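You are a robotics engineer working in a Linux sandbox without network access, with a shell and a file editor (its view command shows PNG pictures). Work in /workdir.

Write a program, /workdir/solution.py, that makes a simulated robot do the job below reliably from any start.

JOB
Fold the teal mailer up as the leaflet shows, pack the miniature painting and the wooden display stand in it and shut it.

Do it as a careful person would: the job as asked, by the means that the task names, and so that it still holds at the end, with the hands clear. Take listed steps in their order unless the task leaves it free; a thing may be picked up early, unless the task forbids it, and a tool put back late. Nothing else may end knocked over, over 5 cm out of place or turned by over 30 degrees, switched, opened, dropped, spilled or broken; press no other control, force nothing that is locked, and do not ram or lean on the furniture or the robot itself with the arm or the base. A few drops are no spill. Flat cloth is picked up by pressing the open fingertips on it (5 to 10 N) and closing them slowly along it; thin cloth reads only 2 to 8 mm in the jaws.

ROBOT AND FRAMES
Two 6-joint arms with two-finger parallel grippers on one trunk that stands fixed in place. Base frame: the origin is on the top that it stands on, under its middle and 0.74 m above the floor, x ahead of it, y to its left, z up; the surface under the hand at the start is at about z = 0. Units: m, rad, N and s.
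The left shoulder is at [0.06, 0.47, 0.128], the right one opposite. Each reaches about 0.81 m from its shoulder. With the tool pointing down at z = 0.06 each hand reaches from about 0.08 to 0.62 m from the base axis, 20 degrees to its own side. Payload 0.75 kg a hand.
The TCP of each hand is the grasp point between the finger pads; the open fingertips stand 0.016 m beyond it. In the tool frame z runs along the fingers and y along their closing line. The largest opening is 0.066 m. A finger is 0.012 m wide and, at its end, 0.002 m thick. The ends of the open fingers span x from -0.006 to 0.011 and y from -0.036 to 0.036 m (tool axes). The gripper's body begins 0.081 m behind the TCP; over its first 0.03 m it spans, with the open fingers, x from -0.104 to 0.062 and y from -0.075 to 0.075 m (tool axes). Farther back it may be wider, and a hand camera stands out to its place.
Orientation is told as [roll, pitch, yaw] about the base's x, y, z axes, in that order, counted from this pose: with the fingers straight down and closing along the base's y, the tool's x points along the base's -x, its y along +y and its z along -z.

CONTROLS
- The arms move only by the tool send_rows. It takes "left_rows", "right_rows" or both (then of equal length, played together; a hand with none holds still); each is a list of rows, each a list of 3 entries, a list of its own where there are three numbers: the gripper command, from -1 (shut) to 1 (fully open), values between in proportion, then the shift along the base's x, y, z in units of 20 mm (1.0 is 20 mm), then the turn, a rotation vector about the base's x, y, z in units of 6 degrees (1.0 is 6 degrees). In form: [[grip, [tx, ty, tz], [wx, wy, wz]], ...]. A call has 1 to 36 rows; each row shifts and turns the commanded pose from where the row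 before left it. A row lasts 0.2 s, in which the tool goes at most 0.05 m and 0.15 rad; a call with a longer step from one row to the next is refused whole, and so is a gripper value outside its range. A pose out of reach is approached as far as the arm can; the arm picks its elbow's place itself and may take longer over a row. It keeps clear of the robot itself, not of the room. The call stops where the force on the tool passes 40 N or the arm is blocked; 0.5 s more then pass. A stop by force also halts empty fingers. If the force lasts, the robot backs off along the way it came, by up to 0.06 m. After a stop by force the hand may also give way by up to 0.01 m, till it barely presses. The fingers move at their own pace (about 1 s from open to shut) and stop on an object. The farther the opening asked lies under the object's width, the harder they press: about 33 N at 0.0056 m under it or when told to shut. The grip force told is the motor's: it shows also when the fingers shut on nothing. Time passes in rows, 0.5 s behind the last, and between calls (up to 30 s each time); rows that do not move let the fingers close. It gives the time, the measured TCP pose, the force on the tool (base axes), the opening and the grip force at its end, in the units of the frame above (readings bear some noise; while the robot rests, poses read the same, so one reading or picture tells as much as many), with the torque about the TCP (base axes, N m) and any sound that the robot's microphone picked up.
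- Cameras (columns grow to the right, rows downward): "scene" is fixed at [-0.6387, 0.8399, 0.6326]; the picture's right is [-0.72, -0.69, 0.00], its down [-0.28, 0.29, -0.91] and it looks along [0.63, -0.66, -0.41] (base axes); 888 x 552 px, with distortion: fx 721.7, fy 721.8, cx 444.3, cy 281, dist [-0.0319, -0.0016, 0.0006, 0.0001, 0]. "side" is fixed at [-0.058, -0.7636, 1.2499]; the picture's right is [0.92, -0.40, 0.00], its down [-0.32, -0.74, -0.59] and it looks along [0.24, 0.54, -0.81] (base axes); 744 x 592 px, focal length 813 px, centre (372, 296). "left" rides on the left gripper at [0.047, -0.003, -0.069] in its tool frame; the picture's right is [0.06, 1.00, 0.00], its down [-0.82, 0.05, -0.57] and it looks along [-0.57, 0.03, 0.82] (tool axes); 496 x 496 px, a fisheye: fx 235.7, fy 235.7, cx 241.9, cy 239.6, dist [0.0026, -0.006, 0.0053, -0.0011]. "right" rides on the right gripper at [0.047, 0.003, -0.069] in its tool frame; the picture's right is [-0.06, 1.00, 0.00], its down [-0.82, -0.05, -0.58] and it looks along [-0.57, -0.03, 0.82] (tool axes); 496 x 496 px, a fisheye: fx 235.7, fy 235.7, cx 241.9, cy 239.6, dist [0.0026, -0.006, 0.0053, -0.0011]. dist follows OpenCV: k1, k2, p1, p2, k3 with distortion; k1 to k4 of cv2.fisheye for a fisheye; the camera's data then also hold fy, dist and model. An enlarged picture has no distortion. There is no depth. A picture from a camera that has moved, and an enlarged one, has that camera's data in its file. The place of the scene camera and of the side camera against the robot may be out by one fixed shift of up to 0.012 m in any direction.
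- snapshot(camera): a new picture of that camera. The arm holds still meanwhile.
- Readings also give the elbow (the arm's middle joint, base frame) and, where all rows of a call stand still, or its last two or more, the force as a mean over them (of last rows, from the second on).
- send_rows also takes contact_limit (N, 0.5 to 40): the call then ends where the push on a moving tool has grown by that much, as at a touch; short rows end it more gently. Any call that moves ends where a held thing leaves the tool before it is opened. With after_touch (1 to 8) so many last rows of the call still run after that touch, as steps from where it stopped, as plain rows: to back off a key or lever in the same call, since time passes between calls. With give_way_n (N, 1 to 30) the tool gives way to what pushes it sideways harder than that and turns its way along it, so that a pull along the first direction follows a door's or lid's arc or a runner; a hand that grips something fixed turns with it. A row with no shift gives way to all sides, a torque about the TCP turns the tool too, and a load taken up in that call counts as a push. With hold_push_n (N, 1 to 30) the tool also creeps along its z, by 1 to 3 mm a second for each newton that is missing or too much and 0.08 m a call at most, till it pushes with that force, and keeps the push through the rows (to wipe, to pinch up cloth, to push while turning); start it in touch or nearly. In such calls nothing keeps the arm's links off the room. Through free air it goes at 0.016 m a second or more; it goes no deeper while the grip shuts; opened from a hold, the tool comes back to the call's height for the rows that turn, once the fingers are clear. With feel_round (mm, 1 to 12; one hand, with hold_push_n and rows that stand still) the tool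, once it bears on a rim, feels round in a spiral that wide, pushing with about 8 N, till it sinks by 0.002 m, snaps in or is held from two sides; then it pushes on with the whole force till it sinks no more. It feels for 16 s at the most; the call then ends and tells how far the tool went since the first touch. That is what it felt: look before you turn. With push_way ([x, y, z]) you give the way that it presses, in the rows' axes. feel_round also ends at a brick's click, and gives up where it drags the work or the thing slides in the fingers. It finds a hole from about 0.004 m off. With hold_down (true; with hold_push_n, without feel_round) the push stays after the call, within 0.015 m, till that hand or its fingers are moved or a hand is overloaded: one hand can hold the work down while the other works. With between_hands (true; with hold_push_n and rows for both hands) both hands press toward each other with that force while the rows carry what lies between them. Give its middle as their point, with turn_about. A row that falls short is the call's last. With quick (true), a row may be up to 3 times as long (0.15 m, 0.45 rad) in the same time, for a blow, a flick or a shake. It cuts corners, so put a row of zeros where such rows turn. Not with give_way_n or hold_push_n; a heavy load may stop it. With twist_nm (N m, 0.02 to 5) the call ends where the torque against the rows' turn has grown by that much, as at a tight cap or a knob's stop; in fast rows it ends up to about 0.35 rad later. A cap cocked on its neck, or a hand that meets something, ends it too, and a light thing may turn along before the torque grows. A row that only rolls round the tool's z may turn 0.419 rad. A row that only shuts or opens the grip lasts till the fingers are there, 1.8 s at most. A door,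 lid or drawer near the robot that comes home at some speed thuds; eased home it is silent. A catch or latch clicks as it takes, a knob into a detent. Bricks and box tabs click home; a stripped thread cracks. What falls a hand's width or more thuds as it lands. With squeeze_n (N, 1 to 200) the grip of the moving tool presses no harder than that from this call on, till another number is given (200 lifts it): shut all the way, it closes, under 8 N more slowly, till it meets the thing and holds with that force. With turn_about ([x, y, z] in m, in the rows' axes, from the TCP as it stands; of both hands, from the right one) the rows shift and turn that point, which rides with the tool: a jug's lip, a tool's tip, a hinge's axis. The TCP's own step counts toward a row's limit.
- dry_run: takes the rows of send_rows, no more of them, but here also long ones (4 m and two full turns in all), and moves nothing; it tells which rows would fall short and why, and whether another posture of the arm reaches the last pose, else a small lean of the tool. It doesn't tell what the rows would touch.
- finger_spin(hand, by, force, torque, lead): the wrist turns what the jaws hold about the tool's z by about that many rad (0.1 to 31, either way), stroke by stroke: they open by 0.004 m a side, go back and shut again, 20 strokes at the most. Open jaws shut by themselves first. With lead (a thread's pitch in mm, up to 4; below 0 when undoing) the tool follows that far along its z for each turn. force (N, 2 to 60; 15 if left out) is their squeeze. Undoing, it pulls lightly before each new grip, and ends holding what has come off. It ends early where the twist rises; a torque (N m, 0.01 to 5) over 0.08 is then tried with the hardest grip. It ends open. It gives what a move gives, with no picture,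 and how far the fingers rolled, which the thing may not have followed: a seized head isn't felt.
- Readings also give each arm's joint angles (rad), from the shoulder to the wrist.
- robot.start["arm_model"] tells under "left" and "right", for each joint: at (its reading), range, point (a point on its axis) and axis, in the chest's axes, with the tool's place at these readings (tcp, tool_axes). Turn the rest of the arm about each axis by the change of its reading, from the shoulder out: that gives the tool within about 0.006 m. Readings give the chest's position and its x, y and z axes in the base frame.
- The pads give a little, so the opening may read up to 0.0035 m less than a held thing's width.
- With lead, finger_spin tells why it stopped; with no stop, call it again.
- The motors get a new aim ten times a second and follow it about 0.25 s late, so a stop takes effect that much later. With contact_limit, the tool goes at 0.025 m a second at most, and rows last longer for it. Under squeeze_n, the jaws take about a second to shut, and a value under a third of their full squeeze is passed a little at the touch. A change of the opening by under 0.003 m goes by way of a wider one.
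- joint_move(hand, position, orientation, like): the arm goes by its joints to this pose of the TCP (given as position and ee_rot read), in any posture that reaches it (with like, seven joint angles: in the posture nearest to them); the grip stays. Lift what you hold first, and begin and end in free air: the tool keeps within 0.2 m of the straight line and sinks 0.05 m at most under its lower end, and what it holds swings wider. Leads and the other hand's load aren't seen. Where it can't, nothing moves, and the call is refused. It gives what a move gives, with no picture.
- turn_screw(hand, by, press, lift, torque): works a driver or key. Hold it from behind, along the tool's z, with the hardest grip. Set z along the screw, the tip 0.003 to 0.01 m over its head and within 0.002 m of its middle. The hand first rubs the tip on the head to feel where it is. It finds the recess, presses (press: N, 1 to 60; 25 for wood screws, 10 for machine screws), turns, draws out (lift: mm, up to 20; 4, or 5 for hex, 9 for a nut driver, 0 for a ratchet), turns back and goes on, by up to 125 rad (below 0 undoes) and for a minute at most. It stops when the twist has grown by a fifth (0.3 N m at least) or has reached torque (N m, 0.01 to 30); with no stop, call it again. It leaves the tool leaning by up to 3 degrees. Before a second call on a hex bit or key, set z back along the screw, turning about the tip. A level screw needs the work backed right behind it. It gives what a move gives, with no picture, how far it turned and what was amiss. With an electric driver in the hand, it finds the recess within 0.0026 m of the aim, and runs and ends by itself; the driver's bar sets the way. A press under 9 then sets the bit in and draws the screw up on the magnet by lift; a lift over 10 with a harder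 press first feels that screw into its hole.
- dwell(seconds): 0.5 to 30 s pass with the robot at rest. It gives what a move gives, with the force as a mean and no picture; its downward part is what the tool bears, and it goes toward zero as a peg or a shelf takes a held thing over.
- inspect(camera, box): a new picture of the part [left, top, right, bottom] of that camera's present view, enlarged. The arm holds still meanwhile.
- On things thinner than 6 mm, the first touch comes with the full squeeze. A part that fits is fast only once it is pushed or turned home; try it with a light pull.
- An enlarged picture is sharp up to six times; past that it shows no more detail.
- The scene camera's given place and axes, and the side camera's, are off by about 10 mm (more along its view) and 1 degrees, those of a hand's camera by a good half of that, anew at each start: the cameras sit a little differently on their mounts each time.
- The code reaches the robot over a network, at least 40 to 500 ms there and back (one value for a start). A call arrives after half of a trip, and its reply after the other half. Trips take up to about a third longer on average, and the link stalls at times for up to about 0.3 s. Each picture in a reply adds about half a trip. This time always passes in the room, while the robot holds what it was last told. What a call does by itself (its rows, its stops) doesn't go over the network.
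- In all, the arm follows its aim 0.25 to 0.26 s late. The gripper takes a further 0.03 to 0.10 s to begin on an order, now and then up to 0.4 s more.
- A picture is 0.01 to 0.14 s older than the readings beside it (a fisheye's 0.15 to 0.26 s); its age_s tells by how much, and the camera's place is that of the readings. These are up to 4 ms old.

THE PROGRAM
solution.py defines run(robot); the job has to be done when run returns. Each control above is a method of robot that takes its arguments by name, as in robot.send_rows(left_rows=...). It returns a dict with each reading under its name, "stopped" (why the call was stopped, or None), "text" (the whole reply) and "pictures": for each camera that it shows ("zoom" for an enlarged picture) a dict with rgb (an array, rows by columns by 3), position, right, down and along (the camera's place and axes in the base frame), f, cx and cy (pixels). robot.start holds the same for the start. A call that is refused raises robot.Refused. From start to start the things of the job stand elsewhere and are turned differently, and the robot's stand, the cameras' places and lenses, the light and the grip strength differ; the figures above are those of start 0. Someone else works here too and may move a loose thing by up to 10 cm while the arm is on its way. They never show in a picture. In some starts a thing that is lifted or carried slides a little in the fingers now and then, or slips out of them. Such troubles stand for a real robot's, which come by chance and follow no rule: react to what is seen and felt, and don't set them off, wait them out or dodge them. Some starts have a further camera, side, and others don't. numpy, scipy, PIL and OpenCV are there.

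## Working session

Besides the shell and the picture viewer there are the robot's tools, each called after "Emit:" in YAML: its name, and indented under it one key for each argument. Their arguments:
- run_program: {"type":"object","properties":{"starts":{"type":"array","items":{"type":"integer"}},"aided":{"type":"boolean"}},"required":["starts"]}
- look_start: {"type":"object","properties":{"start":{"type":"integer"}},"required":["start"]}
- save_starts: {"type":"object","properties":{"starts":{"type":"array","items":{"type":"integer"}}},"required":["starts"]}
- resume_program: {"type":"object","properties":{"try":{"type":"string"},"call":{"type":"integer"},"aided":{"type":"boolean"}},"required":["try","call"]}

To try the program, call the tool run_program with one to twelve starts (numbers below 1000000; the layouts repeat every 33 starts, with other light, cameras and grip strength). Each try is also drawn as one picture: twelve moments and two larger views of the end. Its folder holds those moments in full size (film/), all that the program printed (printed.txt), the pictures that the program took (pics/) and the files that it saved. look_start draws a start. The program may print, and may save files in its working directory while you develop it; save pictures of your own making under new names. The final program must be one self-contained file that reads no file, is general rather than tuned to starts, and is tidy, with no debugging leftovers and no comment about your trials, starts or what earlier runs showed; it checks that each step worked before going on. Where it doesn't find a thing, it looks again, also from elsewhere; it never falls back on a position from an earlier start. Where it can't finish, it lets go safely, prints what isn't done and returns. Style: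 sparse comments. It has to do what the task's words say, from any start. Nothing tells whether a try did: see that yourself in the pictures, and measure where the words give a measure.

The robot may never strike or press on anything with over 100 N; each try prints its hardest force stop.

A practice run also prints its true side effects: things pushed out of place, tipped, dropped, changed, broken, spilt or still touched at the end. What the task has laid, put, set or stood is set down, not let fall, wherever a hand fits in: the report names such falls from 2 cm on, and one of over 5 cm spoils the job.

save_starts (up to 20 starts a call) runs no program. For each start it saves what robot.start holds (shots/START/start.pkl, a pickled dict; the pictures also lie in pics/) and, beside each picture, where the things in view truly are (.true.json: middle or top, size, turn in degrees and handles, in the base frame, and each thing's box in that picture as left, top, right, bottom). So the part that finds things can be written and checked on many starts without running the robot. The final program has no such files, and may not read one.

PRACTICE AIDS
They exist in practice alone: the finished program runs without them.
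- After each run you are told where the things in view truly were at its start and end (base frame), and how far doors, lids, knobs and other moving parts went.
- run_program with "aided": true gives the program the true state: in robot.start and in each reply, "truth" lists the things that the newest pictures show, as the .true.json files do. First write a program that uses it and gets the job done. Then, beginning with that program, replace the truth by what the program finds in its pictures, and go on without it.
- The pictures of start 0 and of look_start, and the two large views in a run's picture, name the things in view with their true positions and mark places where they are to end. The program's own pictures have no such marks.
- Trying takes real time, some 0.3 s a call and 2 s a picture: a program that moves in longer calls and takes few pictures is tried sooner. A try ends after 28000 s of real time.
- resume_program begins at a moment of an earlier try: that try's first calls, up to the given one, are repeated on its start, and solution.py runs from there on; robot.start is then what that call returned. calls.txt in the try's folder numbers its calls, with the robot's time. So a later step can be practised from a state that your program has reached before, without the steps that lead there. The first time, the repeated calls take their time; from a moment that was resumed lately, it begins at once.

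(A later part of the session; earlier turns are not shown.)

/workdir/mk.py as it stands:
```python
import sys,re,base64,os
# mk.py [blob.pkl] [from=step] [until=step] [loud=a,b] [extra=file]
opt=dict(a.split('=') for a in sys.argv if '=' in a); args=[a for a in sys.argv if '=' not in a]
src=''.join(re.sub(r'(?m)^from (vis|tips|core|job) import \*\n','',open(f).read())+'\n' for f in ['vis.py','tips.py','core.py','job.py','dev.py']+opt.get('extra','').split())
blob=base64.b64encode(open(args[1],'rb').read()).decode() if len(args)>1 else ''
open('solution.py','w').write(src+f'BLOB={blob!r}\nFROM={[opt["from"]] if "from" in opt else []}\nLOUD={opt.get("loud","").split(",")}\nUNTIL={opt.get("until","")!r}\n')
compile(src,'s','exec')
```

```bash
cd /workdir; ls; wc -l vis.py tips.py core.py job.py dev.py mk.py; cat job.py
```

```text
calfit.pkl
core.py
core_old1.py
d1.py
d10.py
d10a.txt
d10b.txt
d11.py
d12.py
d13.py
d14.py
d15.py
d16.py
d17.py
d18.py
d19.py
d2.py
d20.py
d21.py
d3.py
d4.py
d5.py
d6.py
d7.py
d8.py
d9.py
dev.py
dev_old.py
dry.py
e1.py
e10.py
e2.py
e3.py
e4.py
e5.py
e6.py
e7.py
e8.py
e9.py
geo.py
id1.py
id2.py
job.py
job_old1.py
job_old2.py
job_old3.py
kin.py
last.sh
lay.py
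lg.sh
lib0.py
lib1.py
low.pkl
mk.py
mk.sh
mont.py
pics
poses.pkl
r2.py
rec.py
rect.py
rect2.py
runs
shots
sil.py
sim.py
solution.py
start0
summ.py
t1.py
t10.py
t11.py
t12.py
t13.py
t14.py
t15.py
t16.py
t17.py
t18.py
t19.py
t2.py
t20.py
t21.py
t22.py
t23.py
t24.py
t25.py
t26.py
t27.py
t28.py
t29.py
t3.py
t30.py
t31.py
t4.py
t4b.py
t5.py
t6.py
t7.py
t8.py
t9.py
tips.py
trk.pkl
v1.py
v2.py
v3.py
v4.py
v5.py
v6.py
v7.py
vis.py
vis_old1.py
  379 vis.py
   24 tips.py
  280 core.py
  706 job.py
  115 dev.py
    7 mk.py
 1511 total
from core import *

U, V = np.eye(3)[:2]
TILT = rv([0, -0.22, 0])  # leans a hand away from the standing lid
KEPT = 0.57  # the share of a bend that a crease keeps
WORKPLACE, WORK_YAW = np.array([240., 14, 0]), -4
SURVEYS = [{1: (370, 360, -90), -1: (190, -330, 90)}, {1: (330, 400, 60), -1: (270, -390, -130)},
           {1: (150, 230, 0), -1: (130, -200, 0)}]


def above(goal, far):
    return goal._replace(p=goal.p + far * UP)


def grasp_at(place, half):
    return Goal(np.array([*place[:2], 4]), rz(place[2] + half) @ tool(12, 0, 180), 1)


def outline(item, place, margin=0):
    grid = np.linspace(-1, 1, 7)
    X = np.array([(a, b) for a in grid for b in grid]) * (np.array([item.length, item.width]) / 2 + margin)
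    return X @ rz(place[2])[:2, :2].T + place[:2]


def back_off(goal, far, grip=None):
    return Goal(goal.p - far * goal.R[:, 2], goal.R, goal.grip if grip is None else grip)


class Job(Bench):
    def __init__(self, robot):
        super().__init__(robot)
        self.workplace, self.sights, self.views = WORKPLACE, {}, []
        self.places, self.blocks, self.packed, self.cleared = {}, np.zeros((0, 2)), {}, False

    def go(self, ways, **how):
        if not self.move(ways, **how):
            raise Stuck('a hand was stopped on its way')

    def park(self, *sides):
        self.go({s: Goal(np.array([165., s * 255, 290]), tool(43, -68, 0, s), 1) for s in sides}, swing=True, free=True)

    def shifted(self, goal, *by):
        return goal._replace(p=goal.p + rz(self.yaw) @ by)

    def approach(self, goals, far=70, near=8, via=(0, 0, 0)):
        self.go({s: self.shifted(back_off(g, far), *via) for s, g in goals.items()}, swing=True, free=True)
        self.go({s: back_off(g, near) for s, g in goals.items()}, step=20, free=True)

    def leave(self, *sides, far=70, via=(0, 0, 0)):
        here = {s: Goal(*self.arms[s].goal) for s in sides}
        self.go({s: [g, self.shifted(back_off(g, far), *via)] for s, g in here.items()}, step=20)

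    def press(self, goals, force):
        """Feels at what height the fingers bear and pushes down from there, well short of the robot's force stop."""
        self.go({s: [g, g._replace(push=-min(force, 12) * UP)] for s, g in goals.items()}, step=4)
        goals = {s: g._replace(p=g.p + UP * (self.arms[s].pose[0] - g.p)[2], push=-force * UP) for s, g in goals.items()}
        self.go(goals)
        over = {s: self.arms[s].force[2] - 27 for s in goals if self.arms[s].force[2] > 30}
        if over:
            self.go({s: goals[s]._replace(push=(f - force) * UP) for s, f in over.items()})

    def hold(self, places, force=22, **way):
        """Presses the base down with shut fingers; places: side -> (u, v, R)."""
        goals = {s: self.at((u, v, 3 + 5.5 * abs(R[2, 0]) + 2.5 * abs(R[2, 1])), R, grip=-1) for s, (u, v, R) in places.items()}
        self.approach(goals, **way)
        self.press(goals, force)

    def on(self, name, angles, u, v, R, force=0, width=0, off=0):
        """The goal that has a fingertip push on the outer face of a panel."""
        Q, t = fold({**self.angles, **angles})[name][:2]
        n = Q[:, 2]
        off += 5.5 * abs(n @ R[:, 0]) + (0 if width else 2.5 * abs(n @ R[:, 1]))
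        return self.at(Q @ (u, v, -off) + t, R, finger(R, -n, width), width / 33 - 1, force * n)

    def pry_wing(self):
        """Lifts the flat left wing between one fingertip at its cut edge and the other on the lid behind its crease."""
        arm, width, pivot = self.arms[1], 58, np.array([205, 91, 3.5])

        def goal(tilt, push=0, out=0, grip=None):
            R = axes(V * sn(tilt) - UP * cs(tilt), -U)
            p = pivot + out * V + UP * max(0, -width * sn(tilt) - 3)
            return self.at(p, R, finger(R, -V, width), grip, -push * UP)
        self.approach({1: goal(-5.5, 0, 7, width / 33 - 1)}, 50, 5)
        idle = arm.moment
        self.go({1: [goal(-5.5, 0, 7), goal(-5.5, 6, 7)]}, step=3)
        pivot[2] += (arm.pose[0] - arm.goal[0])[2]
        self.go({1: [goal(-5.5, 0, 7), goal(-5.5, 1)]}, step=3)
        self.go({1: goal(-5, 20)})
        for tilt in np.arange(-4.4, 1, 0.6):
            self.go({1: goal(tilt, 21)})
            if (arm.moment - idle) @ rz(self.yaw) @ U < -0.35:
                break
        self.go({1: goal(tilt, 21, grip=45 / 33 - 1)}, squeeze_n=13)
        width = arm.width + 3
        self.go({1: [goal(a, 21) for a in np.linspace(tilt + 3, 43, 8)]}, step=3)
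        self.wait(2)
        free = goal(43, grip=1)
        self.go({1: [free] * 3}, squeeze_n=200)
        self.go({1: Goal(free.p + 50 * UP, goal(20).R)}, step=12)
        self.angles['wing', 1] = 22

    def swing_lid(self, held, seconds):
        """Takes the left wing between the fingers and swings the lid and the back wall up by it."""
        wing, start = ('wing', 1), self.angles.get('back', 0)

        def goal(back, flap, r, force=0):
            R = rv([0, np.radians(6 - 0.47 * back), 0]) @ tool(46 + back / 6.5, -112 - back / 8, 90)
            return self.on(wing, {'back': back, wing: flap}, 205, 97 + r, R, force, 24 + back / 8)
        self.approach({1: goal(start, 10, 62)}, near=0)
        self.go({1: [goal(start, 18, 42), goal(start, 30, 28, 1)]
                 + [goal(a, 36, 25, 2 + a / 60) for a in np.linspace(start + 5, held + 2, 8)]}, step=8)
        self.wait(seconds)
        self.angles['back'] = end = KEPT * held - 5
        self.angles[wing] = 27
        self.go({1: [goal(a, 20, 30) for a in np.linspace(held, end, 4)] + [goal(end, 10, 70)]}, step=12)
        self.leave(1)

    def lift_lid(self):
        u = np.clip(140 - self.centre[0], -25, 5)
        self.hold({-1: (u, 0, tool(8, 90, 0))}, 17)
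        self.swing_lid(74 - u / 2, 4)
        self.leave(-1)

    def route(self, stages):
        """The blank's middles and turns on its way to the workplace; it has turned before it arrives."""
        return [(self.centre + k * (self.workplace - self.centre), self.yaw + min(1, 1.5 * k) * (WORK_YAW - self.yaw))
                for k in np.linspace(0, 1, stages + 1)[1:]]

    def drag(self):
        """Slides the flat blank to the workplace under the fingertips of both hands."""
        places = {s: (0, s * 88, tool(10, -90, 90, s)) for s in HANDS}
        self.hold(places, 6)
        heights = {s: self.arms[s].goal[0][2] for s in HANDS}
        far = max(np.linalg.norm(self.workplace - self.centre), 2.5 * abs(WORK_YAW - self.yaw))
        for self.centre, self.yaw in self.route(int(far / 15) + 1):
            for s in HANDS:
                heights[s] += np.clip((self.arms[s].force[2] - 10) / 8, -0.5, 3)
            goals = {s: self.at((u, v, heights[s]), R, push=-6 * UP) for s, (u, v, R) in places.items()}
            self.go(goals, step=6)
        self.go({s: g._replace(p=g.p + (g.p - self.arms[s].pose[0]) * [1, 1, 0]) for s, g in goals.items()}, step=6)
        self.leave(1, -1)

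    def slide_box(self):
        """Takes the box by its front wall and brings it back to the workplace."""
        front = self.angles['front']
        self.approach({1: self.front_grip(1, front, 0)}, 60, 0)
        self.go({1: self.front_grip(1, front, -1)})
        self.centre, self.yaw = self.workplace, WORK_YAW
        self.go({1: self.front_grip(1, front, -1)}, step=6)
        self.let_go(1)

    def fold_back_wall(self, held=132):
        way = dict(far=12, via=(0, -25, 45))
        self.hold({-1: (-54, -50 - 0.6 * self.centre[1], tool(47, 19 - self.yaw, -96))}, 25, **way)
        self.swing_lid(held, 8)
        self.leave(-1, **way)

    def raise_front_wall(self, held=54):
        """The right hand rocks the blank up by its back wall, so that the left one can take the front wall by its edge."""
        def wall(rock, a, grip=-1):
            (p, R), Q = self.local(*self.along('front', {'front': a}, -104, 66, (cs(35), -sn(35), 0), V, 0)[:2]), rv(V * np.radians(rock))
            return self.at(66.5 * U + Q @ (p - 66.5 * U), Q @ R, grip=grip)

        def back(a):
            return self.at((66.5 + 46 * cs(a), -45, 4.5 + 46 * sn(a)), tool(10, 90, 0), grip=-1)
        rock, start = 24, self.angles.get('front', 0) + 6
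        self.approach({-1: back(self.angles['back'])})
        self.go({-1: back(max(0, self.angles['back'] - rock - 3))}, step=5)
        self.approach({1: wall(rock, start, 1)}, 60, 0)
        self.go({1: wall(rock, start)})
        self.leave(-1)
        self.go({1: [wall(rock * (1 - k), start + (held - start) * k ** 0.7) for k in np.linspace(0, 1, 7)]}, step=8)
        self.wait(2)
        self.go({1: [wall(0, 42), wall(0, 42, 0.3), wall(0, 42, 0.3)]})
        self.leave(1, far=50)
        self.angles['front'] = 25

    def fold_front_wall(self, held=146):
        self.hold({-1: (24, -30, tool(17, 80, 105))})

        def goal(a, force, r=54):
            k = np.clip((a - 90) / 60, 0, 1)
            return self.on('front', {'front': a}, -66.5 - r, 68, tool(50 - 20 * k, -45 - 15 * k, 8 - 12 * k), force)
        start = self.angles['front']
        self.approach({1: goal(start - 10, 0, 85)}, 50, 0)
        self.go({1: [goal(start - 9, 0, 58)] + [goal(a, min(9, 2 + (a - start) / 8)) for a in np.linspace(start, 133, 10)]}, step=7)
        self.go({1: [goal(a, 9 + (a - 133) * 0.7) for a in np.linspace(133, held, 4)]}, step=4)
        self.settle({1: goal(held, 20)})
        self.wait(8)
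        self.angles.update({'front': KEPT * held + 4, ('frontear', 1): -28, ('frontear', -1): -28})
        self.go({1: [goal(a, max(0, (a - KEPT * held) / 5)) for a in np.linspace(held, KEPT * held - 10, 5)]}, step=10)
        self.leave(1, -1)

    def fold_ears(self, s, held=134):
        self.hold_front(-s, 85)
        for name, end, poses in ((('backear', s), 1, [(53, -103, 5), (54, -78, 20)]), (('frontear', s), -1, [(41, -90, 5), (40, -100, 5)])):
            def goal(a, force, off=0):
                R = tool(*np.add(poses[0], np.subtract(poses[1], poses[0]) * max(a, 0) / 140), s)
                return self.on(name, {name: a}, end * 102, s * 155, R, force, off=off)
            start = self.angles.get(name, 0)
            if start > 76:
                continue
            self.approach({s: goal(start, 0, 12)}, near=0)
            self.go({s: [goal(a, min(2.5, (a - start) / 15)) for a in np.linspace(start, held, 10)]}, step=9)
            self.settle({s: goal(held, 2.5)})
            self.wait(6)
            self.angles[name] = KEPT * held
            self.go({s: [goal(a, 0) for a in np.linspace(held, KEPT * held - 15, 4)]}, step=12)
            self.leave(s, far=80)
        self.angles['back'] -= 3
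        self.let_go(-s)

    def let_go(self, s, grip=0.1, far=75):
        p, R = self.arms[s].goal
        self.go({s: [Goal(p, R, grip)] * 3 + [back_off(Goal(p, R), far)]}, step=20)

    def across(self, name, angles, u, v, R, grip, push=0):
        """The goal that has the fingertips on both faces of a panel, with the tool as near to R as that allows."""
        Q, t = fold({**self.angles, **angles})[name][:2]
        n = Q[:, 2]
        R = axes(R[:, 2] - n * (n @ R[:, 2]), R[:, 0] - n * (n @ R[:, 0]))
        return self.at(Q @ (u, v, HALF) + t, R, grip=grip, push=-push * UP)

    def raise_side(self, s):
        """The far hand tilts the blank by its front wall, so that the near one gets a finger under the side flap."""
        def wall(a, grip, push=0):
            return self.across('front', {'front': a}, -112, -35 * s, tool(14, 90, 0, s), grip, push)

        def flap(a, r, z=0):
            R = tool(46, -90 + a / 9, 90, s)
            return self.at((-25, s * (108.3 + r * cs(a)), r * sn(a) + z), R, finger(R, s * V, 40), 40 / 33 - 1)
        front = self.angles['front']
        self.go({-s: back_off(wall(front, 0), 50), s: flap(0, 148, 50)}, swing=True, free=True)
        self.go({-s: wall(front, 0), s: flap(0, 148, 5)}, step=20, free=True)
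        self.go({-s: wall(front, -1)})
        self.go({-s: self.shifted(wall(front, -1), 0, 0, 28)}, step=10)
        self.go({s: flap(0, 119, 5)}, step=10)
        self.go({-s: [wall(front, -1), wall(88, -1, 18)]}, step=8)
        self.go({s: [flap(a, 116) for a in np.linspace(15, 88, 6)]}, step=9)
        self.wait(4)
        self.go({s: [flap(70, 116), flap(45, 116), flap(33, 116), flap(28, 160)]}, step=14)
        self.let_go(-s)
        self.angles.update({'front': 86, ('outer', s): 44})

    def straddle(self, s, outer, top, inner, r, lean, force=0, gap=0, off=0):
        """One fingertip on the inner wall's outer face, r from its crease, and the other outside the outer wall."""
        Q, t = fold({('outer', s): outer, ('top', s): top, ('inner', s): inner})['inner', s][:2]
        p, R = Q @ (0, s * (178 + r), -off - 1) + t, TILT @ tool(lean, -90, -90, s)
        width = np.clip((110 + gap + 58 * cs(outer) - s * p[1]) / cs(lean), 0, 62)
        return self.at(p, R, finger(R, -s * V, width + 4 * (top + inner < 85)), width / 33 - 1, force * Q[:, 2])

    def front_grip(self, side, front, grip):
        return self.across('front', {'front': front}, -112, 62 * side, tool(36, -90, 0, side), grip)

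    def hold_front(self, side, front=88):
        """Takes the front wall between the fingers, upright, and presses the box down by it."""
        self.approach({side: self.front_grip(side, self.angles['front'], 0)}, 60, 0)
        self.go({side: self.front_grip(side, self.angles['front'], -1)})
        self.press({side: self.front_grip(side, front, -1)}, 20)
        self.angles['front'] = front

    def hold_lid(self, side):
        """Takes the lid by its side and presses the box down by it; gives the goal that stands the back wall upright."""
        def lid(a, grip=-1):
            bend = self.angles.get('lid', 0) + (a - back) / 4
            return self.along('lid', {'back': a, 'lid': bend}, 165, 82 * side, (-cs(72), -side * sn(72), 0), -U, grip)
        back = self.angles['back']
        self.approach({side: lid(back, 0.2)}, 85, 0)
        self.go({side: lid(back)})
        self.go({side: lid(max(back, 76))}, step=6)
        self.press({side: lid(max(back, 76))}, 12)
        return self.shifted(lid(89), 0, 0, (self.arms[side].goal[0] - lid(max(back, 76)).p)[2])._replace(push=-16 * UP)
< truncated lines 393-534 >
...ome(68, 10)]}, step=4)
        self.wait(5)
        self.angles.update(back=91, lid=90, tuck=90)
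        self.go({-1: home(80, 0)}, step=4)
        self.leave(1, -1)

    def press_lid(self):
        def goal(z, push=0):
            return self.at((-44, 0, z), tool(20, -90, 0), grip=-1, push=-push * UP)
        self.approach({1: goal(66 + 115 * cs(self.angles['lid']))}, 50, 12)
        self.go({1: [goal(72, 3), goal(68, 6)]}, step=4)
        self.go({1: goal(67, 10)})
        self.wait(5)
        self.angles.update(lid=90, tuck=90)
        self.go({1: goal(80)}, step=4)
        self.leave(1)

    def reachable(self, s, grasp):
        arm = copy.deepcopy(self.arms[s])
        grasp = grasp._replace(p=grasp.p + 5 * unit((arm.points[0] - grasp.p) * [1, 1, 0]))
        try:
            rows = [arm.row(*r) for r in arm.plan([above(grasp, 70)], 50, True)]
            rows += [arm.row(*r) for r in arm.plan([grasp], 35, False)]
            return 'fall short' not in self.robot.dry_run(**{arm.name + '_rows': rows})['text']
        except (Stuck, self.robot.Refused):
            return False

    def choose_grasp(self, s, place):
        """A grasp that the arm can take there, if it can with the long side of the hand away from the mailer."""
        grasps = sorted((grasp_at(place, half) for half in (0, 180)),
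                        key=lambda g: g.R[1, 0] * s + 0.2 * abs(self.arms[s].posture(g.p, g.R)[5]))
        return next((grasp for grasp in grasps if self.reachable(s, grasp)), None)

    def survey(self, *items):
        """Looks over the table from one place after another till the items show in full."""
        views = list(self.views)
        for poses in SURVEYS:
            self.go({s: Goal(np.array([x, y, 250.]), tool(0, toward, 0), 1) for s, (x, y, toward) in poses.items()}, swing=True, free=True)
            views = self.snap(*HANDS) + views
            found = {item: Plan(views, (300, 0), (360, 600), 3, item.z).find(item) for item in ITEMS}
            if all(found[item][1] > 0.6 for item in items):
                break
        self.places = {item: place for item, (place, share) in found.items() if share > 0.35}
        self.blocks = Plan(views, (300, 0), (360, 600), 3, 8).blocks()
        for item in items:
            if item not in self.places:
                raise Stuck(f'the {item.name} is nowhere to be seen')

    def spot(self, item, s, near):
        place, share = Plan(self.snap(s), near, (90, 90), 1, item.z).find(item)
        if share < 0.5 or np.linalg.norm((place - near)[:2]) > 35:
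            raise Stuck(f'the {item.name} is not where it was')
        return place

    def pick(self, item, s, grasp):
        arm, place = self.arms[s], self.places[item]
        for height in (110, 60):
            self.go({s: above(grasp, height)}, swing=True, free=True)
            now = self.spot(item, s, place)
            grasp = Goal(grasp.p + [*(now - place)[:2], 0], rz((now[2] - place[2] + 90) % 180 - 90) @ grasp.R, 1)
            place = now
        self.go({s: above(grasp, 24)}, step=20, free=True)
        self.move({s: grasp}, step=8, contact_limit=22)
        if arm.pose[0][2] > 13:
            raise Stuck(f'the fingers came down on the {item.name}')
        self.move({s: Goal(*arm.goal, -1)})
        if abs(arm.width + 1.5 - item.width) > 5:
            raise Stuck(f'the fingers missed the {item.name}')
        grasp = Goal(*arm.pose)
        self.carrying = item, s, grasp
        self.go({s: above(grasp, 28)}, step=10)
        return grasp

    def put(self, item, s, goal):
        self.go({s: above(goal, 14)}, step=15, free=True)
        if self.arms[s].width < item.width - 8:
            raise Stuck(f'the {item.name} slipped out')
        self.move({s: [goal, goal._replace(push=-3 * UP)]}, step=4)
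        self.carrying = None
        self.go({s: [Goal(*self.arms[s].goal, min(1, (item.width + 14) / 33 - 1))] * 4})
        self.go({s: [above(goal, 70), above(goal, 95)._replace(grip=1)]}, step=25)

    def in_the_way(self, item, place, margin=10):
        """Whether the item lies where the blank will slide or the hands will work."""
        X = outline(item, place, margin)
        for centre, yaw in self.route(6):
            u, v = ((X - centre[:2]) @ rz(yaw)[:2, :2]).T
            if ((abs(u) < 62) & (abs(v) < 243) | (abs(u) < 125) & (abs(v) < 168)).any():
                return True
        return ((abs(u + 25) < 25) & (abs(v) < 298) | (abs(u + 170) < 70) & (abs(v - 25) < 160)).any()

    def free_places(self, item, s, turns, margin):
        """Places within the hand's easy reach that are clear of the mailer and the other things, the nearest first."""
        start = self.places[item]
        others = np.vstack([self.blocks] + [outline(i, p) for i, p in self.places.items() if i is not item])

        def free(place):
            X = (outline(item, place, 20) - self.centre[:2]) @ rz(self.yaw)[:2, :2]
            return 205 < np.hypot(*(place[:2] - self.arms[s].points[0, :2])) < 400 and not self.in_the_way(item, place, margin) and \
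                (panel_at(X) < 0).all() and np.linalg.norm(others - place[:2], axis=1).min(initial=99) > 70
        spots = [np.array([x, s * y, a]) for x in range(40, 420 if s > 0 else 320, 30) for y in range(250, 500, 30) for a in turns]
        return sorted(filter(free, spots), key=lambda p: np.hypot(*(p - start)[:2]) + 0.3 * abs((p[2] - start[2] + 90) % 180 - 90))

    def set_aside(self, item, s, grasp):
        """Carries the item, low over the table, to a free place."""
        for spot in self.free_places(item, s, (0, 45, 90, 135), 25)[:25]:
            turn = rz((spot[2] - self.places[item][2] + 90) % 180 - 90)
            if self.reachable(s, Goal(np.array([*spot[:2], 4]), turn @ grasp.R)):
                grasp = self.pick(item, s, grasp)
                goal = Goal(np.array([*spot[:2], grasp.p[2]]), turn @ grasp.R)
                self.go({s: above(goal, 28)}, step=20)
                return self.put(item, s, goal)
        raise Stuck(f'there is no free place for the {item.name}')

    def draw_out(self, item, s):
        """Slides an item that lies too near the shoulder for a grasp to a free place, under the fingertips."""
        place, spots = self.places[item], self.free_places(item, s, self.places[item][2:], 15)
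        if not spots:
            raise Stuck(f'there is no free place for the {item.name}')
        x, y = self.arms[s].points[0, :2] - place[:2]
        goal = Goal(np.array([*place[:2], 14]), tool(20, np.degrees(np.arctan2(y, x)), 180), 1)
        self.go({s: above(goal, 90)}, swing=True, free=True)
        goal = Goal(np.array([*self.spot(item, s, place)[:2], 14]), goal.R, -1)
        self.go({s: [above(goal, 70), above(goal, 12)]}, step=15, free=True)
        self.press({s: goal}, 7)
        p, R = self.arms[s].goal
        self.go({s: Goal(np.array([*spots[0][:2] + 8 * unit(spots[0][:2] - p[:2]), p[2]]), R, push=-7 * UP)}, step=5)
        self.leave(s)

    def clear_away(self):
        """Chooses a workplace clear of the blocks and moves the next item that would be in the way there."""
        self.survey(*ITEMS)
        near = self.blocks[self.blocks[:, 0] < 380] + [-8, 10]
        for shift in range(0, 40, 5):
            self.workplace = WORKPLACE + shift * V
            if all((panel_at((near - self.workplace[:2]) @ rz(WORK_YAW + a)[:2, :2]) < 0).all() for a in (0, 5)):
                break
        for item, place in self.places.items():
            s = 1 if place[1] > 0 else -1
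            grasp = self.choose_grasp(s, place)
            if not grasp or self.in_the_way(item, place):
                self.park(-s)
                return self.set_aside(item, s, grasp) if grasp else self.draw_out(item, s)
        self.cleared = True

    def pack(self, item):
        def over(v, z):
            return self.at((0, v, z), tool(12, 0, 180))

        def in_box(place):
            return (place[:2] - self.centre[:2]) @ rz(self.yaw)[:2, :2]
        self.survey(item)
        place = self.places[item]
        s = 1 if in_box(place)[1] > 0 else -1
        if np.abs(in_box(place) / [60, 95]).max() > 1:
            self.park(-s)
            grasp = self.choose_grasp(s, place)
            if not grasp:
                return self.draw_out(item, s)
            grasp = self.pick(item, s, grasp)
            stage, v = over(s * 300, 45), -35 * np.sign(sum(self.packed.values()) or -s)
            self.go({s: Goal(stage.p, grasp.R)}, step=30)
            self.go({s: stage}, swing=True, free=True)
            self.go({s: [over(s * 190, 45), over(s * 160, 95), over(v, 95)]}, step=25, free=True)
            self.put(item, s, over(v, grasp.p[2] + 3))
            place = self.spot(item, s, np.r_[over(v, 0).p[:2], 0])
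            self.go({s: over(s * 220, 130)})
        self.packed[item] = in_box(place)[1]

    def retreat(self):
        """Sets down what is carried, lets go of the mailer and draws both hands back."""
        for arm in self.arms.values():
            arm.halt()
        if self.carrying:
            item, s, grasp = self.carrying
            self.carrying, (p, R) = None, self.arms[s].goal
            if self.arms[s].width > item.width - 8:
                self.go({s: [Goal(np.r_[p[:2], 100], R), Goal(np.r_[grasp.p[:2], 100], R)]})
                self.go({s: above(grasp, 60)}, swing=True, free=True)
                self.put(item, s, grasp)
        for s, arm in self.arms.items():
            if arm.goal[0][2] < 240:
                loose = Goal(*arm.goal, min(1, arm.width / 33 - 0.3))
                self.move({s: [loose] * 3}, squeeze_n=200)
                self.move({s: back_off(loose, 100 if arm.goal[0][2] < 160 else 60)}, step=20)

    def find_blank(self):
        views = [View(self.robot.start['pictures'][name]) for name in HANDS.values()]
        for _ in range(2):
            blank, share = search(views, search(views, Mailer((220, 0, 0), 0, {}), 180, 72, 20)[0], 40, 16, 10)
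            self.centre, self.yaw = blank.centre, blank.yaw
            if share > 0.2 and self.calibrate():
                break
            self.park(1, -1)
            views = self.snap(*HANDS)
        else:
            raise Stuck('the mailer is nowhere to be seen')
        self.park(1, -1)
        views = self.snap(*HANDS)
        blank = track(views, [self.mailer], [])
        blank = self.mailer if np.linalg.norm(blank.centre - self.centre) < 10 and abs(blank.yaw - self.yaw) < 3 else blank
        for s, view in zip(HANDS, views):
            p, R = view.p, view.R
            fit([view], blank, RIGID, (2, 1), (10, 6, 4, 3))
            self.sights[s] = view.p - p, view.R @ R.T
        self.centre, self.yaw, self.views = blank.centre, blank.yaw, views

    def look(self, before, loose):
        """Parks the hands and measures where the mailer stands and how far it is folded."""
        self.park(1, -1)
        self.views = self.snap(*HANDS)
        for view, (shift, turn) in zip(self.views, self.sights.values()):
            view.p, view.R = view.p + shift, turn @ view.R
        mailer = track(self.views, [self.mailer, before], loose)
        if match(self.views, mailer) < 0.65:
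            mailer = track(self.views, [mailer, self.mailer, before], [h for h in NAMES[1:] if h in loose or h[0] not in ('top', 'inner')])
        if match(self.views, mailer) < 0.45:
            raise Stuck('the mailer does not look as it should')
        self.centre, self.yaw, self.angles = mailer.centre, mailer.yaw, mailer.angles

    def attempt(self, act, loose=()):
        before = self.mailer
        try:
            act()
        except Stuck as trouble:
            print(trouble)
            self.retreat()
        self.look(before, loose)

    def astray(self, far, turn):
        return np.linalg.norm(self.centre - self.workplace) > far or abs(self.yaw - WORK_YAW) > turn

    def achieve(self, what, act, done, loose=(), tries=4):
        for _ in range(tries):
            if done():
                return
            if self.angles.get('front', 0) > 70 and self.angles.get('lid', 0) < 20 and self.astray(26, 10):
                self.attempt(self.slide_box)
            self.attempt(act, loose)
        if not done():
            raise Stuck(f'it did not work to {what}')

    def bend(self, what, act, least, *hinges, also=()):
        self.achieve(what, act, lambda: min(self.angles.get(h, 0) for h in hinges) > least, hinges + also)

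    def shut(self, least):
        return self.angles['back'] + self.angles['lid'] > least and self.angles['tuck'] > 78

    def work(self):
        self.find_blank()
        self.achieve('clear the workplace', self.clear_away, lambda: self.cleared, tries=7)
        self.bend('pry up the left wing', self.pry_wing, 14, ('wing', 1))
        self.bend('lift the lid', self.lift_lid, 18, 'back', also=(('wing', 1),))
        for _ in range(3):
            if self.astray(14, 6):
                self.attempt(self.drag)
        self.bend('raise the front wall', self.raise_front_wall, 18, 'front')
        self.bend('fold up the back wall', self.fold_back_wall, 60, 'back')
        self.bend('fold up the front wall', self.fold_front_wall, 74, 'front', also=(('frontear', 1), ('frontear', -1)))
        for s, side in HANDS.items():
            self.bend(f'fold in the {side} ears', lambda: self.fold_ears(s), 71, ('frontear', s), ('backear', s))
        for s, side in HANDS.items():
            clicks = self.clicks + 2
            self.bend(f'raise the {side} wall', lambda: self.raise_side(s), 30, ('outer', s))
            self.bend(f'roll in the {side} wall', lambda: self.roll_side(s), 83, ('outer', s), also=(('top', s), ('inner', s)))
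            self.angles.update({('top', s): 81, ('inner', s): 98})
            for _ in range(3):
                self.attempt(lambda: self.seat_tabs(s, clicks))
                if self.clicks >= clicks:
                    break
            else:
                print(f'The {side} tabs were not heard to click home.')
        for item in ITEMS:
            self.achieve(f'pack the {item.name}', lambda: self.pack(item), lambda: item in self.packed, tries=6)
        self.bend('bend the wings', self.bend_wings, 40, ('wing', 1), ('wing', -1))
        self.bend('bend the tuck', self.bend_tuck, 40, 'tuck')
        for s in (-1, 1):
            self.bend(f'crease the {HANDS[s]} wing', lambda: self.pinch_wing(s), 81, ('wing', s))
        self.achieve('tuck the lid in', self.shut_lid, lambda: self.shut(158), ('lid', 'tuck'))
        if not self.shut(177):
            self.attempt(self.press_lid, ('lid', 'tuck'))
        self.achieve('press the lid home', self.press_lid, lambda: self.shut(172), ('lid', 'tuck'))


def run(robot):
    job = Job(robot)
    try:
        job.work()
    except (Stuck, robot.Refused) as trouble:
        print(f'Not done: {trouble}.')
        with suppress(Stuck, robot.Refused):
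            job.retreat()
            job.park(1, -1)
```

```bash
cd /workdir; cat core.py
```

```text
from vis import *
from tips import *
import re
from scipy.optimize import least_squares

HANDS = {1: 'left', -1: 'right'}
JOINTS = [0, 1, 3, 4, 5, 6]
TIP = np.array([4, 0, 15.5])
TIP_CORNERS = np.array([(9, -1, 15.1), (-1.1, -1, 15.2), (9, 1, 15.1), (-1.1, 1, 15.2)])
STICTION = np.array([2.7, 3.7, 6.3, 1.8, 3, 1.5]) * 1e-3
STIFFNESS = np.array([80, 280, 250, 80, 180, 40])
Goal = namedtuple('Goal', 'p R grip push', defaults=(None, (0, 0, 0)))


class Stuck(Exception):
    pass


def axes(z, x):
    z = unit(z)
    x = unit(np.array(x, float) - z * (z @ x))
    return np.array([x, np.cross(z, x), z]).T


def tool(lean, toward, roll, side=1):
    """Points lean degrees off straight down, toward an azimuth; roll 0 has the camera underneath; side mirrors."""
    return rz(side * toward) @ rv([0, -np.radians(lean), 0]) @ rz(side * roll) @ np.diag([-1., 1, -1])


def finger(R, way, width=66):
    """The tip of the finger that lies that way, in the tool's frame."""
    return np.array([0, np.sign(R[:, 1] @ way) * width / 2, 0])


class Arm:
    """Kinematics of the fingertips' middle; offset turns joint readings into true angles."""

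    def __init__(self, start, side):
        self.side, self.name = side, HANDS[side]
        model = start['arm_model'][self.name]
        C, c = np.array(start['chest axes']).T, np.array(start['chest position'])
        self.zero, self.range = np.array(model['at'])[JOINTS], np.array(model['range'])[JOINTS]
        self.limits = self.range.T + [[0.07], [-0.07]]
        self.limits[0, [2, 4]] = 0.33, 0.14  # clear of the straight elbow and the straight wrist
        self.points = 1000 * (np.array(model['point'])[JOINTS] @ C.T + c)
        self.axes = np.array([unit(C @ a) for a in np.array(model['axis'])[JOINTS]])
        self.skews = [np.cross(np.eye(3), a) for a in self.axes]
        self.tool = Rotation.from_matrix(C @ np.array(model['tool_axes']).T).as_matrix()
        self.tip = 1000 * (C @ model['tcp'] + c) + self.tool @ TIP
        self.offset, self.heading, self.grip = np.zeros(6), np.zeros(6), 1.
        self.read(start)
        self.halt()
        self.sent = self.fk(self.lead(self.q))
        p, R = self.told
        view = View(start['pictures'][self.name])
        self.mount = self.given_mount = ((view.p - p) @ R, R.T @ view.R)

    def read(self, reply):
        R = Rotation.from_euler('xyz', reply[self.name + '_ee_rot']).as_matrix() @ np.diag([-1., 1, -1])
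        self.told = (1000 * np.array(reply[self.name + '_position']) + R @ TIP, R)
        self.q = self.ik(*self.told, np.array(reply[self.name + '_joint angles'])[JOINTS], False)
        self.width = 1000 * reply[self.name + '_gripper_width']
        self.force, self.moment = np.array(reply[self.name + '_force']), np.array(reply[self.name + '_moment'])

    def halt(self):
        self.sent, self.aim = self.told, self.q.copy()
        self.drift, self.push, self.extra = np.zeros(6), np.zeros(3), np.zeros(3)

    def links(self, q):
        R, t, P, A = np.eye(3), np.zeros(3), np.zeros((6, 3)), np.zeros((6, 3))
        for j, (K, d) in enumerate(zip(self.skews, q - self.zero)):
            P[j], A[j] = R @ self.points[j] + t, R @ self.axes[j]
            R = R @ (np.eye(3) + np.sin(d) * K + (1 - np.cos(d)) * K @ K)
            t = P[j] - R @ self.points[j]
        return R @ self.tip + t, R @ self.tool, P, A

    def fk(self, q):
        return self.links(q)[:2]

    def ik(self, p, R, q, bounded=True, most=9):
        """Where a joint comes to its end or has turned by most, the tip keeps its place and the tool's direction gives."""
        q = np.array(q, float)
        low, high = self.limits + self.offset if bounded else (-9, 9)
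        low, high = np.clip(low, q - most, q + most), np.clip(high, q - most, q + most)
        for _ in range(40):
            q = np.clip(q, low, high)
            a, Q, P, A = self.links(q)
            e, J = np.r_[p - a, 20 * lg(R @ Q.T)], np.c_[np.cross(A, a - P), 20 * A].T
            for _ in range(2):
                d = np.linalg.solve(J.T @ J + 0.01 * np.eye(6), J.T @ e)
                J[:, (q <= low) & (d < 0) | (q >= high) & (d > 0)] = 0
            if np.abs(d).max() < 2e-5:
                break
            q += d * min(1, 0.4 / np.abs(d).max())
        return np.clip(q, low, high)

    def posture(self, p, R):
        d = p - self.points[0]
        q = self.ik(p, R, [self.axes[0, 2] * np.arctan2(d[1], d[0]), 0.2, 1.2, 0, 1.4, 0], False)
        if q[4] < 0:
            q[3:] = q[3] + np.pi, -q[4], q[5] + np.pi
        return self.ik(p, R, (q + np.pi) % (2 * np.pi) - np.pi)

    def reaches(self, p, R, q):
        a, A = self.fk(q)
        return np.linalg.norm(a - p) < 3 and np.linalg.norm(lg(A @ R.T)) < 0.3

    @property
    def pose(self):
        return self.fk(self.q + self.offset)

    @property
    def goal(self):
        return self.fk(self.aim + self.offset)

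    def camera(self, q=None):
        p, R = self.fk((self.q if q is None else q) + self.offset)
        return p + R @ self.mount[0], R @ self.mount[1]

    def plan(self, way, step, swing):
        """Joint angles, grip and push, row by row: along straight lines, or with swing by the joints."""
        q, grip, push, out = self.aim + self.offset, self.grip, self.push, []
        for goal in way:
            p1, R1, grip1, push1 = Goal(*goal)
            p0, R0 = self.fk(q)
            w, grip1 = lg(R1 @ R0.T), grip if grip1 is None else grip1
            n = max(np.linalg.norm(p1 - p0) / step, np.linalg.norm(w) / 0.12, np.linalg.norm(push1 - push) / 6, 1e-3)
            if swing:
                q0, q1 = q, self.posture(p1, R1)
                n = max(n, np.abs(q1 - q0).max() / 0.25)
                path = [self.fk(q0 + (q1 - q0) * s) for s in np.linspace(0, 1, 13)]
                for (a, A), (b, B) in zip(path, path[1:]):
                    n = max(n, 12 * np.linalg.norm(b - a) / 42, 12 * np.linalg.norm(lg(B @ A.T)) / 0.13)
            for s in np.linspace(0, 1, int(np.ceil(n)) + 1)[1:]:
                for _ in range(20):
                    last, q = q, q0 + (q1 - q0) * s if swing else self.ik(p0 + (p1 - p0) * s, rv(w * s) @ R0, q, most=0.26)
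                    out.append((q - self.offset, grip + (grip1 - grip) * s, push + (push1 - push) * s))
                    if np.abs(q - last).max() < 0.255:
                        break
            grip, push = out[-1][1:]
            if not self.reaches(p1, R1, q):
                raise Stuck(f'the {self.name} hand does not reach {p1.round()}')
        return out

    def lead(self, q):
        """The angles to ask for so that the soft joints come to rest at q despite weight, friction and the push."""
        tip, _, P, A = self.links(q)
        load = np.zeros(6)
        for j, masses in ((1, [(1, P[2]), (0.6, P[4]), (0.5, tip)]), (2, [(0.6, P[4]), (0.5, tip)])):
            load[j] = sum(m * np.cross(UP, c - P[j]) @ A[j] for m, c in masses) / 1000
        give = np.cross(A, tip - P) @ self.push / 1000 / STIFFNESS
        return q - 0.023 * load + give + self.heading * (STICTION + [0, 0.0134 * abs(load[1]), 0, 0, 0, 0])

    def learn(self, most):
        (p, R), (a, A) = self.told, self.fk(self.aim)
        if np.linalg.norm(p - a) < most:
            self.drift += np.r_[p - a, 0.5 * lg(R @ A.T)]

    def row(self, q, grip, push):
        self.heading = np.clip(self.heading + (q - self.aim) / 0.002, -1, 1)
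        self.aim, self.grip, self.push = q, grip, push
        (p0, R0), (p1, R1) = self.sent, self.fk(self.lead(q))
        p1, R1 = p1 + self.extra - self.drift[:3], rv(-self.drift[3:]) @ R1
        d, w = p1 - R1 @ TIP - p0 + R0 @ TIP, lg(R1 @ R0.T)
        k = min(1, 49 / (np.linalg.norm(d) + 1e-9), 0.148 / (np.linalg.norm(w) + 1e-9))
        R1 = rv(k * w) @ R0
        self.sent = (p0 + k * d + (R1 - R0) @ TIP, R1)
        return [float(np.clip(grip, -1, 1)), (k * d / 20).tolist(), (np.degrees(k * w) / 6).tolist()]


class Bench:
    def __init__(self, robot):
        self.robot = robot
        self.arms = {side: Arm(robot.start, side) for side in HANDS}
        self.centre, self.yaw, self.angles = np.zeros(3), 0., {}
        self.clicks, self.carrying = 0, None

    @property
    def mailer(self):
        return Mailer(self.centre, self.yaw, self.angles)

    def take(self, reply):
        self.clicks += reply['text'].count('click')
        for arm in self.arms.values():
            if arm.name + '_position' in reply:
                arm.read(reply)
        return reply

    def move(self, ways, step=35, swing=False, free=False, keep=False, **limits):
        """ways: side -> poses. free: the hands end in the air, so what they lack there is sag."""
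        plans = {s: self.arms[s].plan(way if isinstance(way, list) else [way], step, swing) for s, way in ways.items()}
        n = max(map(len, plans.values()), default=0)
        for s in () if keep else plans:
            self.arms[s].extra = np.zeros(3)
        i = 0
        while i < n:
            rows = {HANDS[s] + '_rows': [self.arms[s].row(*plan[min(k, len(plan) - 1)]) for k in range(i, min(i + 36, n))]
                    for s, plan in plans.items()}
            reply = self.take(self.robot.send_rows(**rows, **limits))
            brushed = not self.carrying and re.search(r'in row (\d+).*held thing left', reply['stopped'] or '')
            i += int(brushed[1]) if brushed else 36
            if reply['stopped'] or 'out of reach' in reply['text']:
                for s in plans:
                    self.arms[s].halt()
                if not brushed:
                    return False
        for s in plans if free else ():
            self.arms[s].learn(np.inf if swing else 8)
        return True

    def settle(self, goals, tries=3, within=1.2):
        """Adds to the commands what the loaded hands still lack; the next move begins without it again."""
        for _ in range(tries):
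            lack = {s: self.arms[s].goal[0] - self.arms[s].pose[0] for s in goals}
            if max(map(np.linalg.norm, lack.values())) < within:
                break
            for s, d in lack.items():
                self.arms[s].extra += d * min(1, 8 / np.linalg.norm(d))
            if not self.move(goals, keep=True):
                return False
        return True

    def at(self, p, R, shift=(0, 0, 0), grip=None, push=(0, 0, 0)):
        """The hand's pose that puts the point shift of the tool at p, with R, both in the mailer's frame."""
        M = rz(self.yaw)
        return Goal(self.centre + M @ (np.array(p, float) - R @ shift), M @ R, grip, M @ push)

    def local(self, p, R):
        M = rz(self.yaw)
        return (p - self.centre) @ M, M.T @ R

    def wait(self, seconds):
        self.take(self.robot.dwell(seconds=seconds))

    def snap(self, *sides):
        self.wait(0.5)
        views = [View(self.take(self.robot.snapshot(camera=HANDS[s]))['pictures'][HANDS[s]]) for s in sides]
        for s, view in zip(sides, views):
            view.p, view.R = self.arms[s].camera()
        return views

    def calibrate(self):
        """Finds the joints' offsets, the hand cameras' mounts and the blank's place from views of the blank."""
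        shots, corners, x = [], {}, np.zeros(27)
        centre, yaw = self.centre.copy(), self.yaw
        scale = np.r_[30, 30, 10, np.tile(np.r_[np.radians([1, 1, 1, 3, 3, 3]), 6, 3, 6, np.radians([0.7] * 3)], 2)]

        def misfit(x):
            y = x * scale
            self.centre, self.yaw = centre + [*y[:2], 0], yaw + y[2]
            for arm, z in zip(self.arms.values(), y[3:].reshape(2, 12)):
                arm.offset = z[:6]
                arm.mount = (arm.given_mount[0] + z[6:9], rv(z[9:]) @ arm.given_mount[1])
            out = [x]
            for arm, q, _, (seen, Seen), weight in shots:
                p, R = self.local(*arm.camera(q))
                out.append(weight @ np.r_[seen - p, np.degrees(lg(Seen @ R.T))])
            for arm, (view, px) in corners.items():
                tips = TIP_CORNERS * [1, 33, 1] - TIP
                out.append((view.project((tips - arm.mount[0]) @ arm.mount[1]) - px).ravel() / 0.6)
            return np.concatenate(out)
        flat = Mailer(0 * UP, 0, {})
        for k, (u, v, z, lean, turn) in enumerate([(110, 150, 130, (0, -0.2), 20), (40, 170, 50, (0.1, -0.7), 70),
                                                   (130, 130, 70, (0.3, -0.3), -40), (40, 130, 40, (-0.2, 0), 0),
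                                                   (80, 130, 60, (0.3, -0.4), 110)]):
            self.move({s: self.at((u, s * v, z), axes((lean[0], s * lean[1], -1), (-cs(turn), -s * sn(turn), 0)))
                       for s in HANDS}, swing=True, free=True)
            for arm, view in zip(self.arms.values(), self.snap(*HANDS)):
                blank = search([view], self.mailer, 50, 12, 10)[0] if k < 2 else self.mailer
                view.p, view.R = (view.p - blank.centre) @ rz(blank.yaw), rz(-blank.yaw) @ view.R
                cov = fit([view], flat, RIGID, (10, 4), (20, 16, 10, 6, 4, 3))[1][-6:, -6:]
                if match([view], flat) > 0.6:
                    cov += np.diag(np.repeat([0.4, 0.12], 3) ** 2)
                    shots.append((arm, arm.q, view, (view.p, view.R), np.linalg.cholesky(np.linalg.inv(cov)).T))
                views = [shot[2] for shot in shots if shot[0] is arm]
                if len(views) > 3:
                    corners[arm] = (view, tip_corners(views))
            x = least_squares(misfit, x, loss='soft_l1', f_scale=2).x
            misfit(x)
        return len(corners) == 2
```

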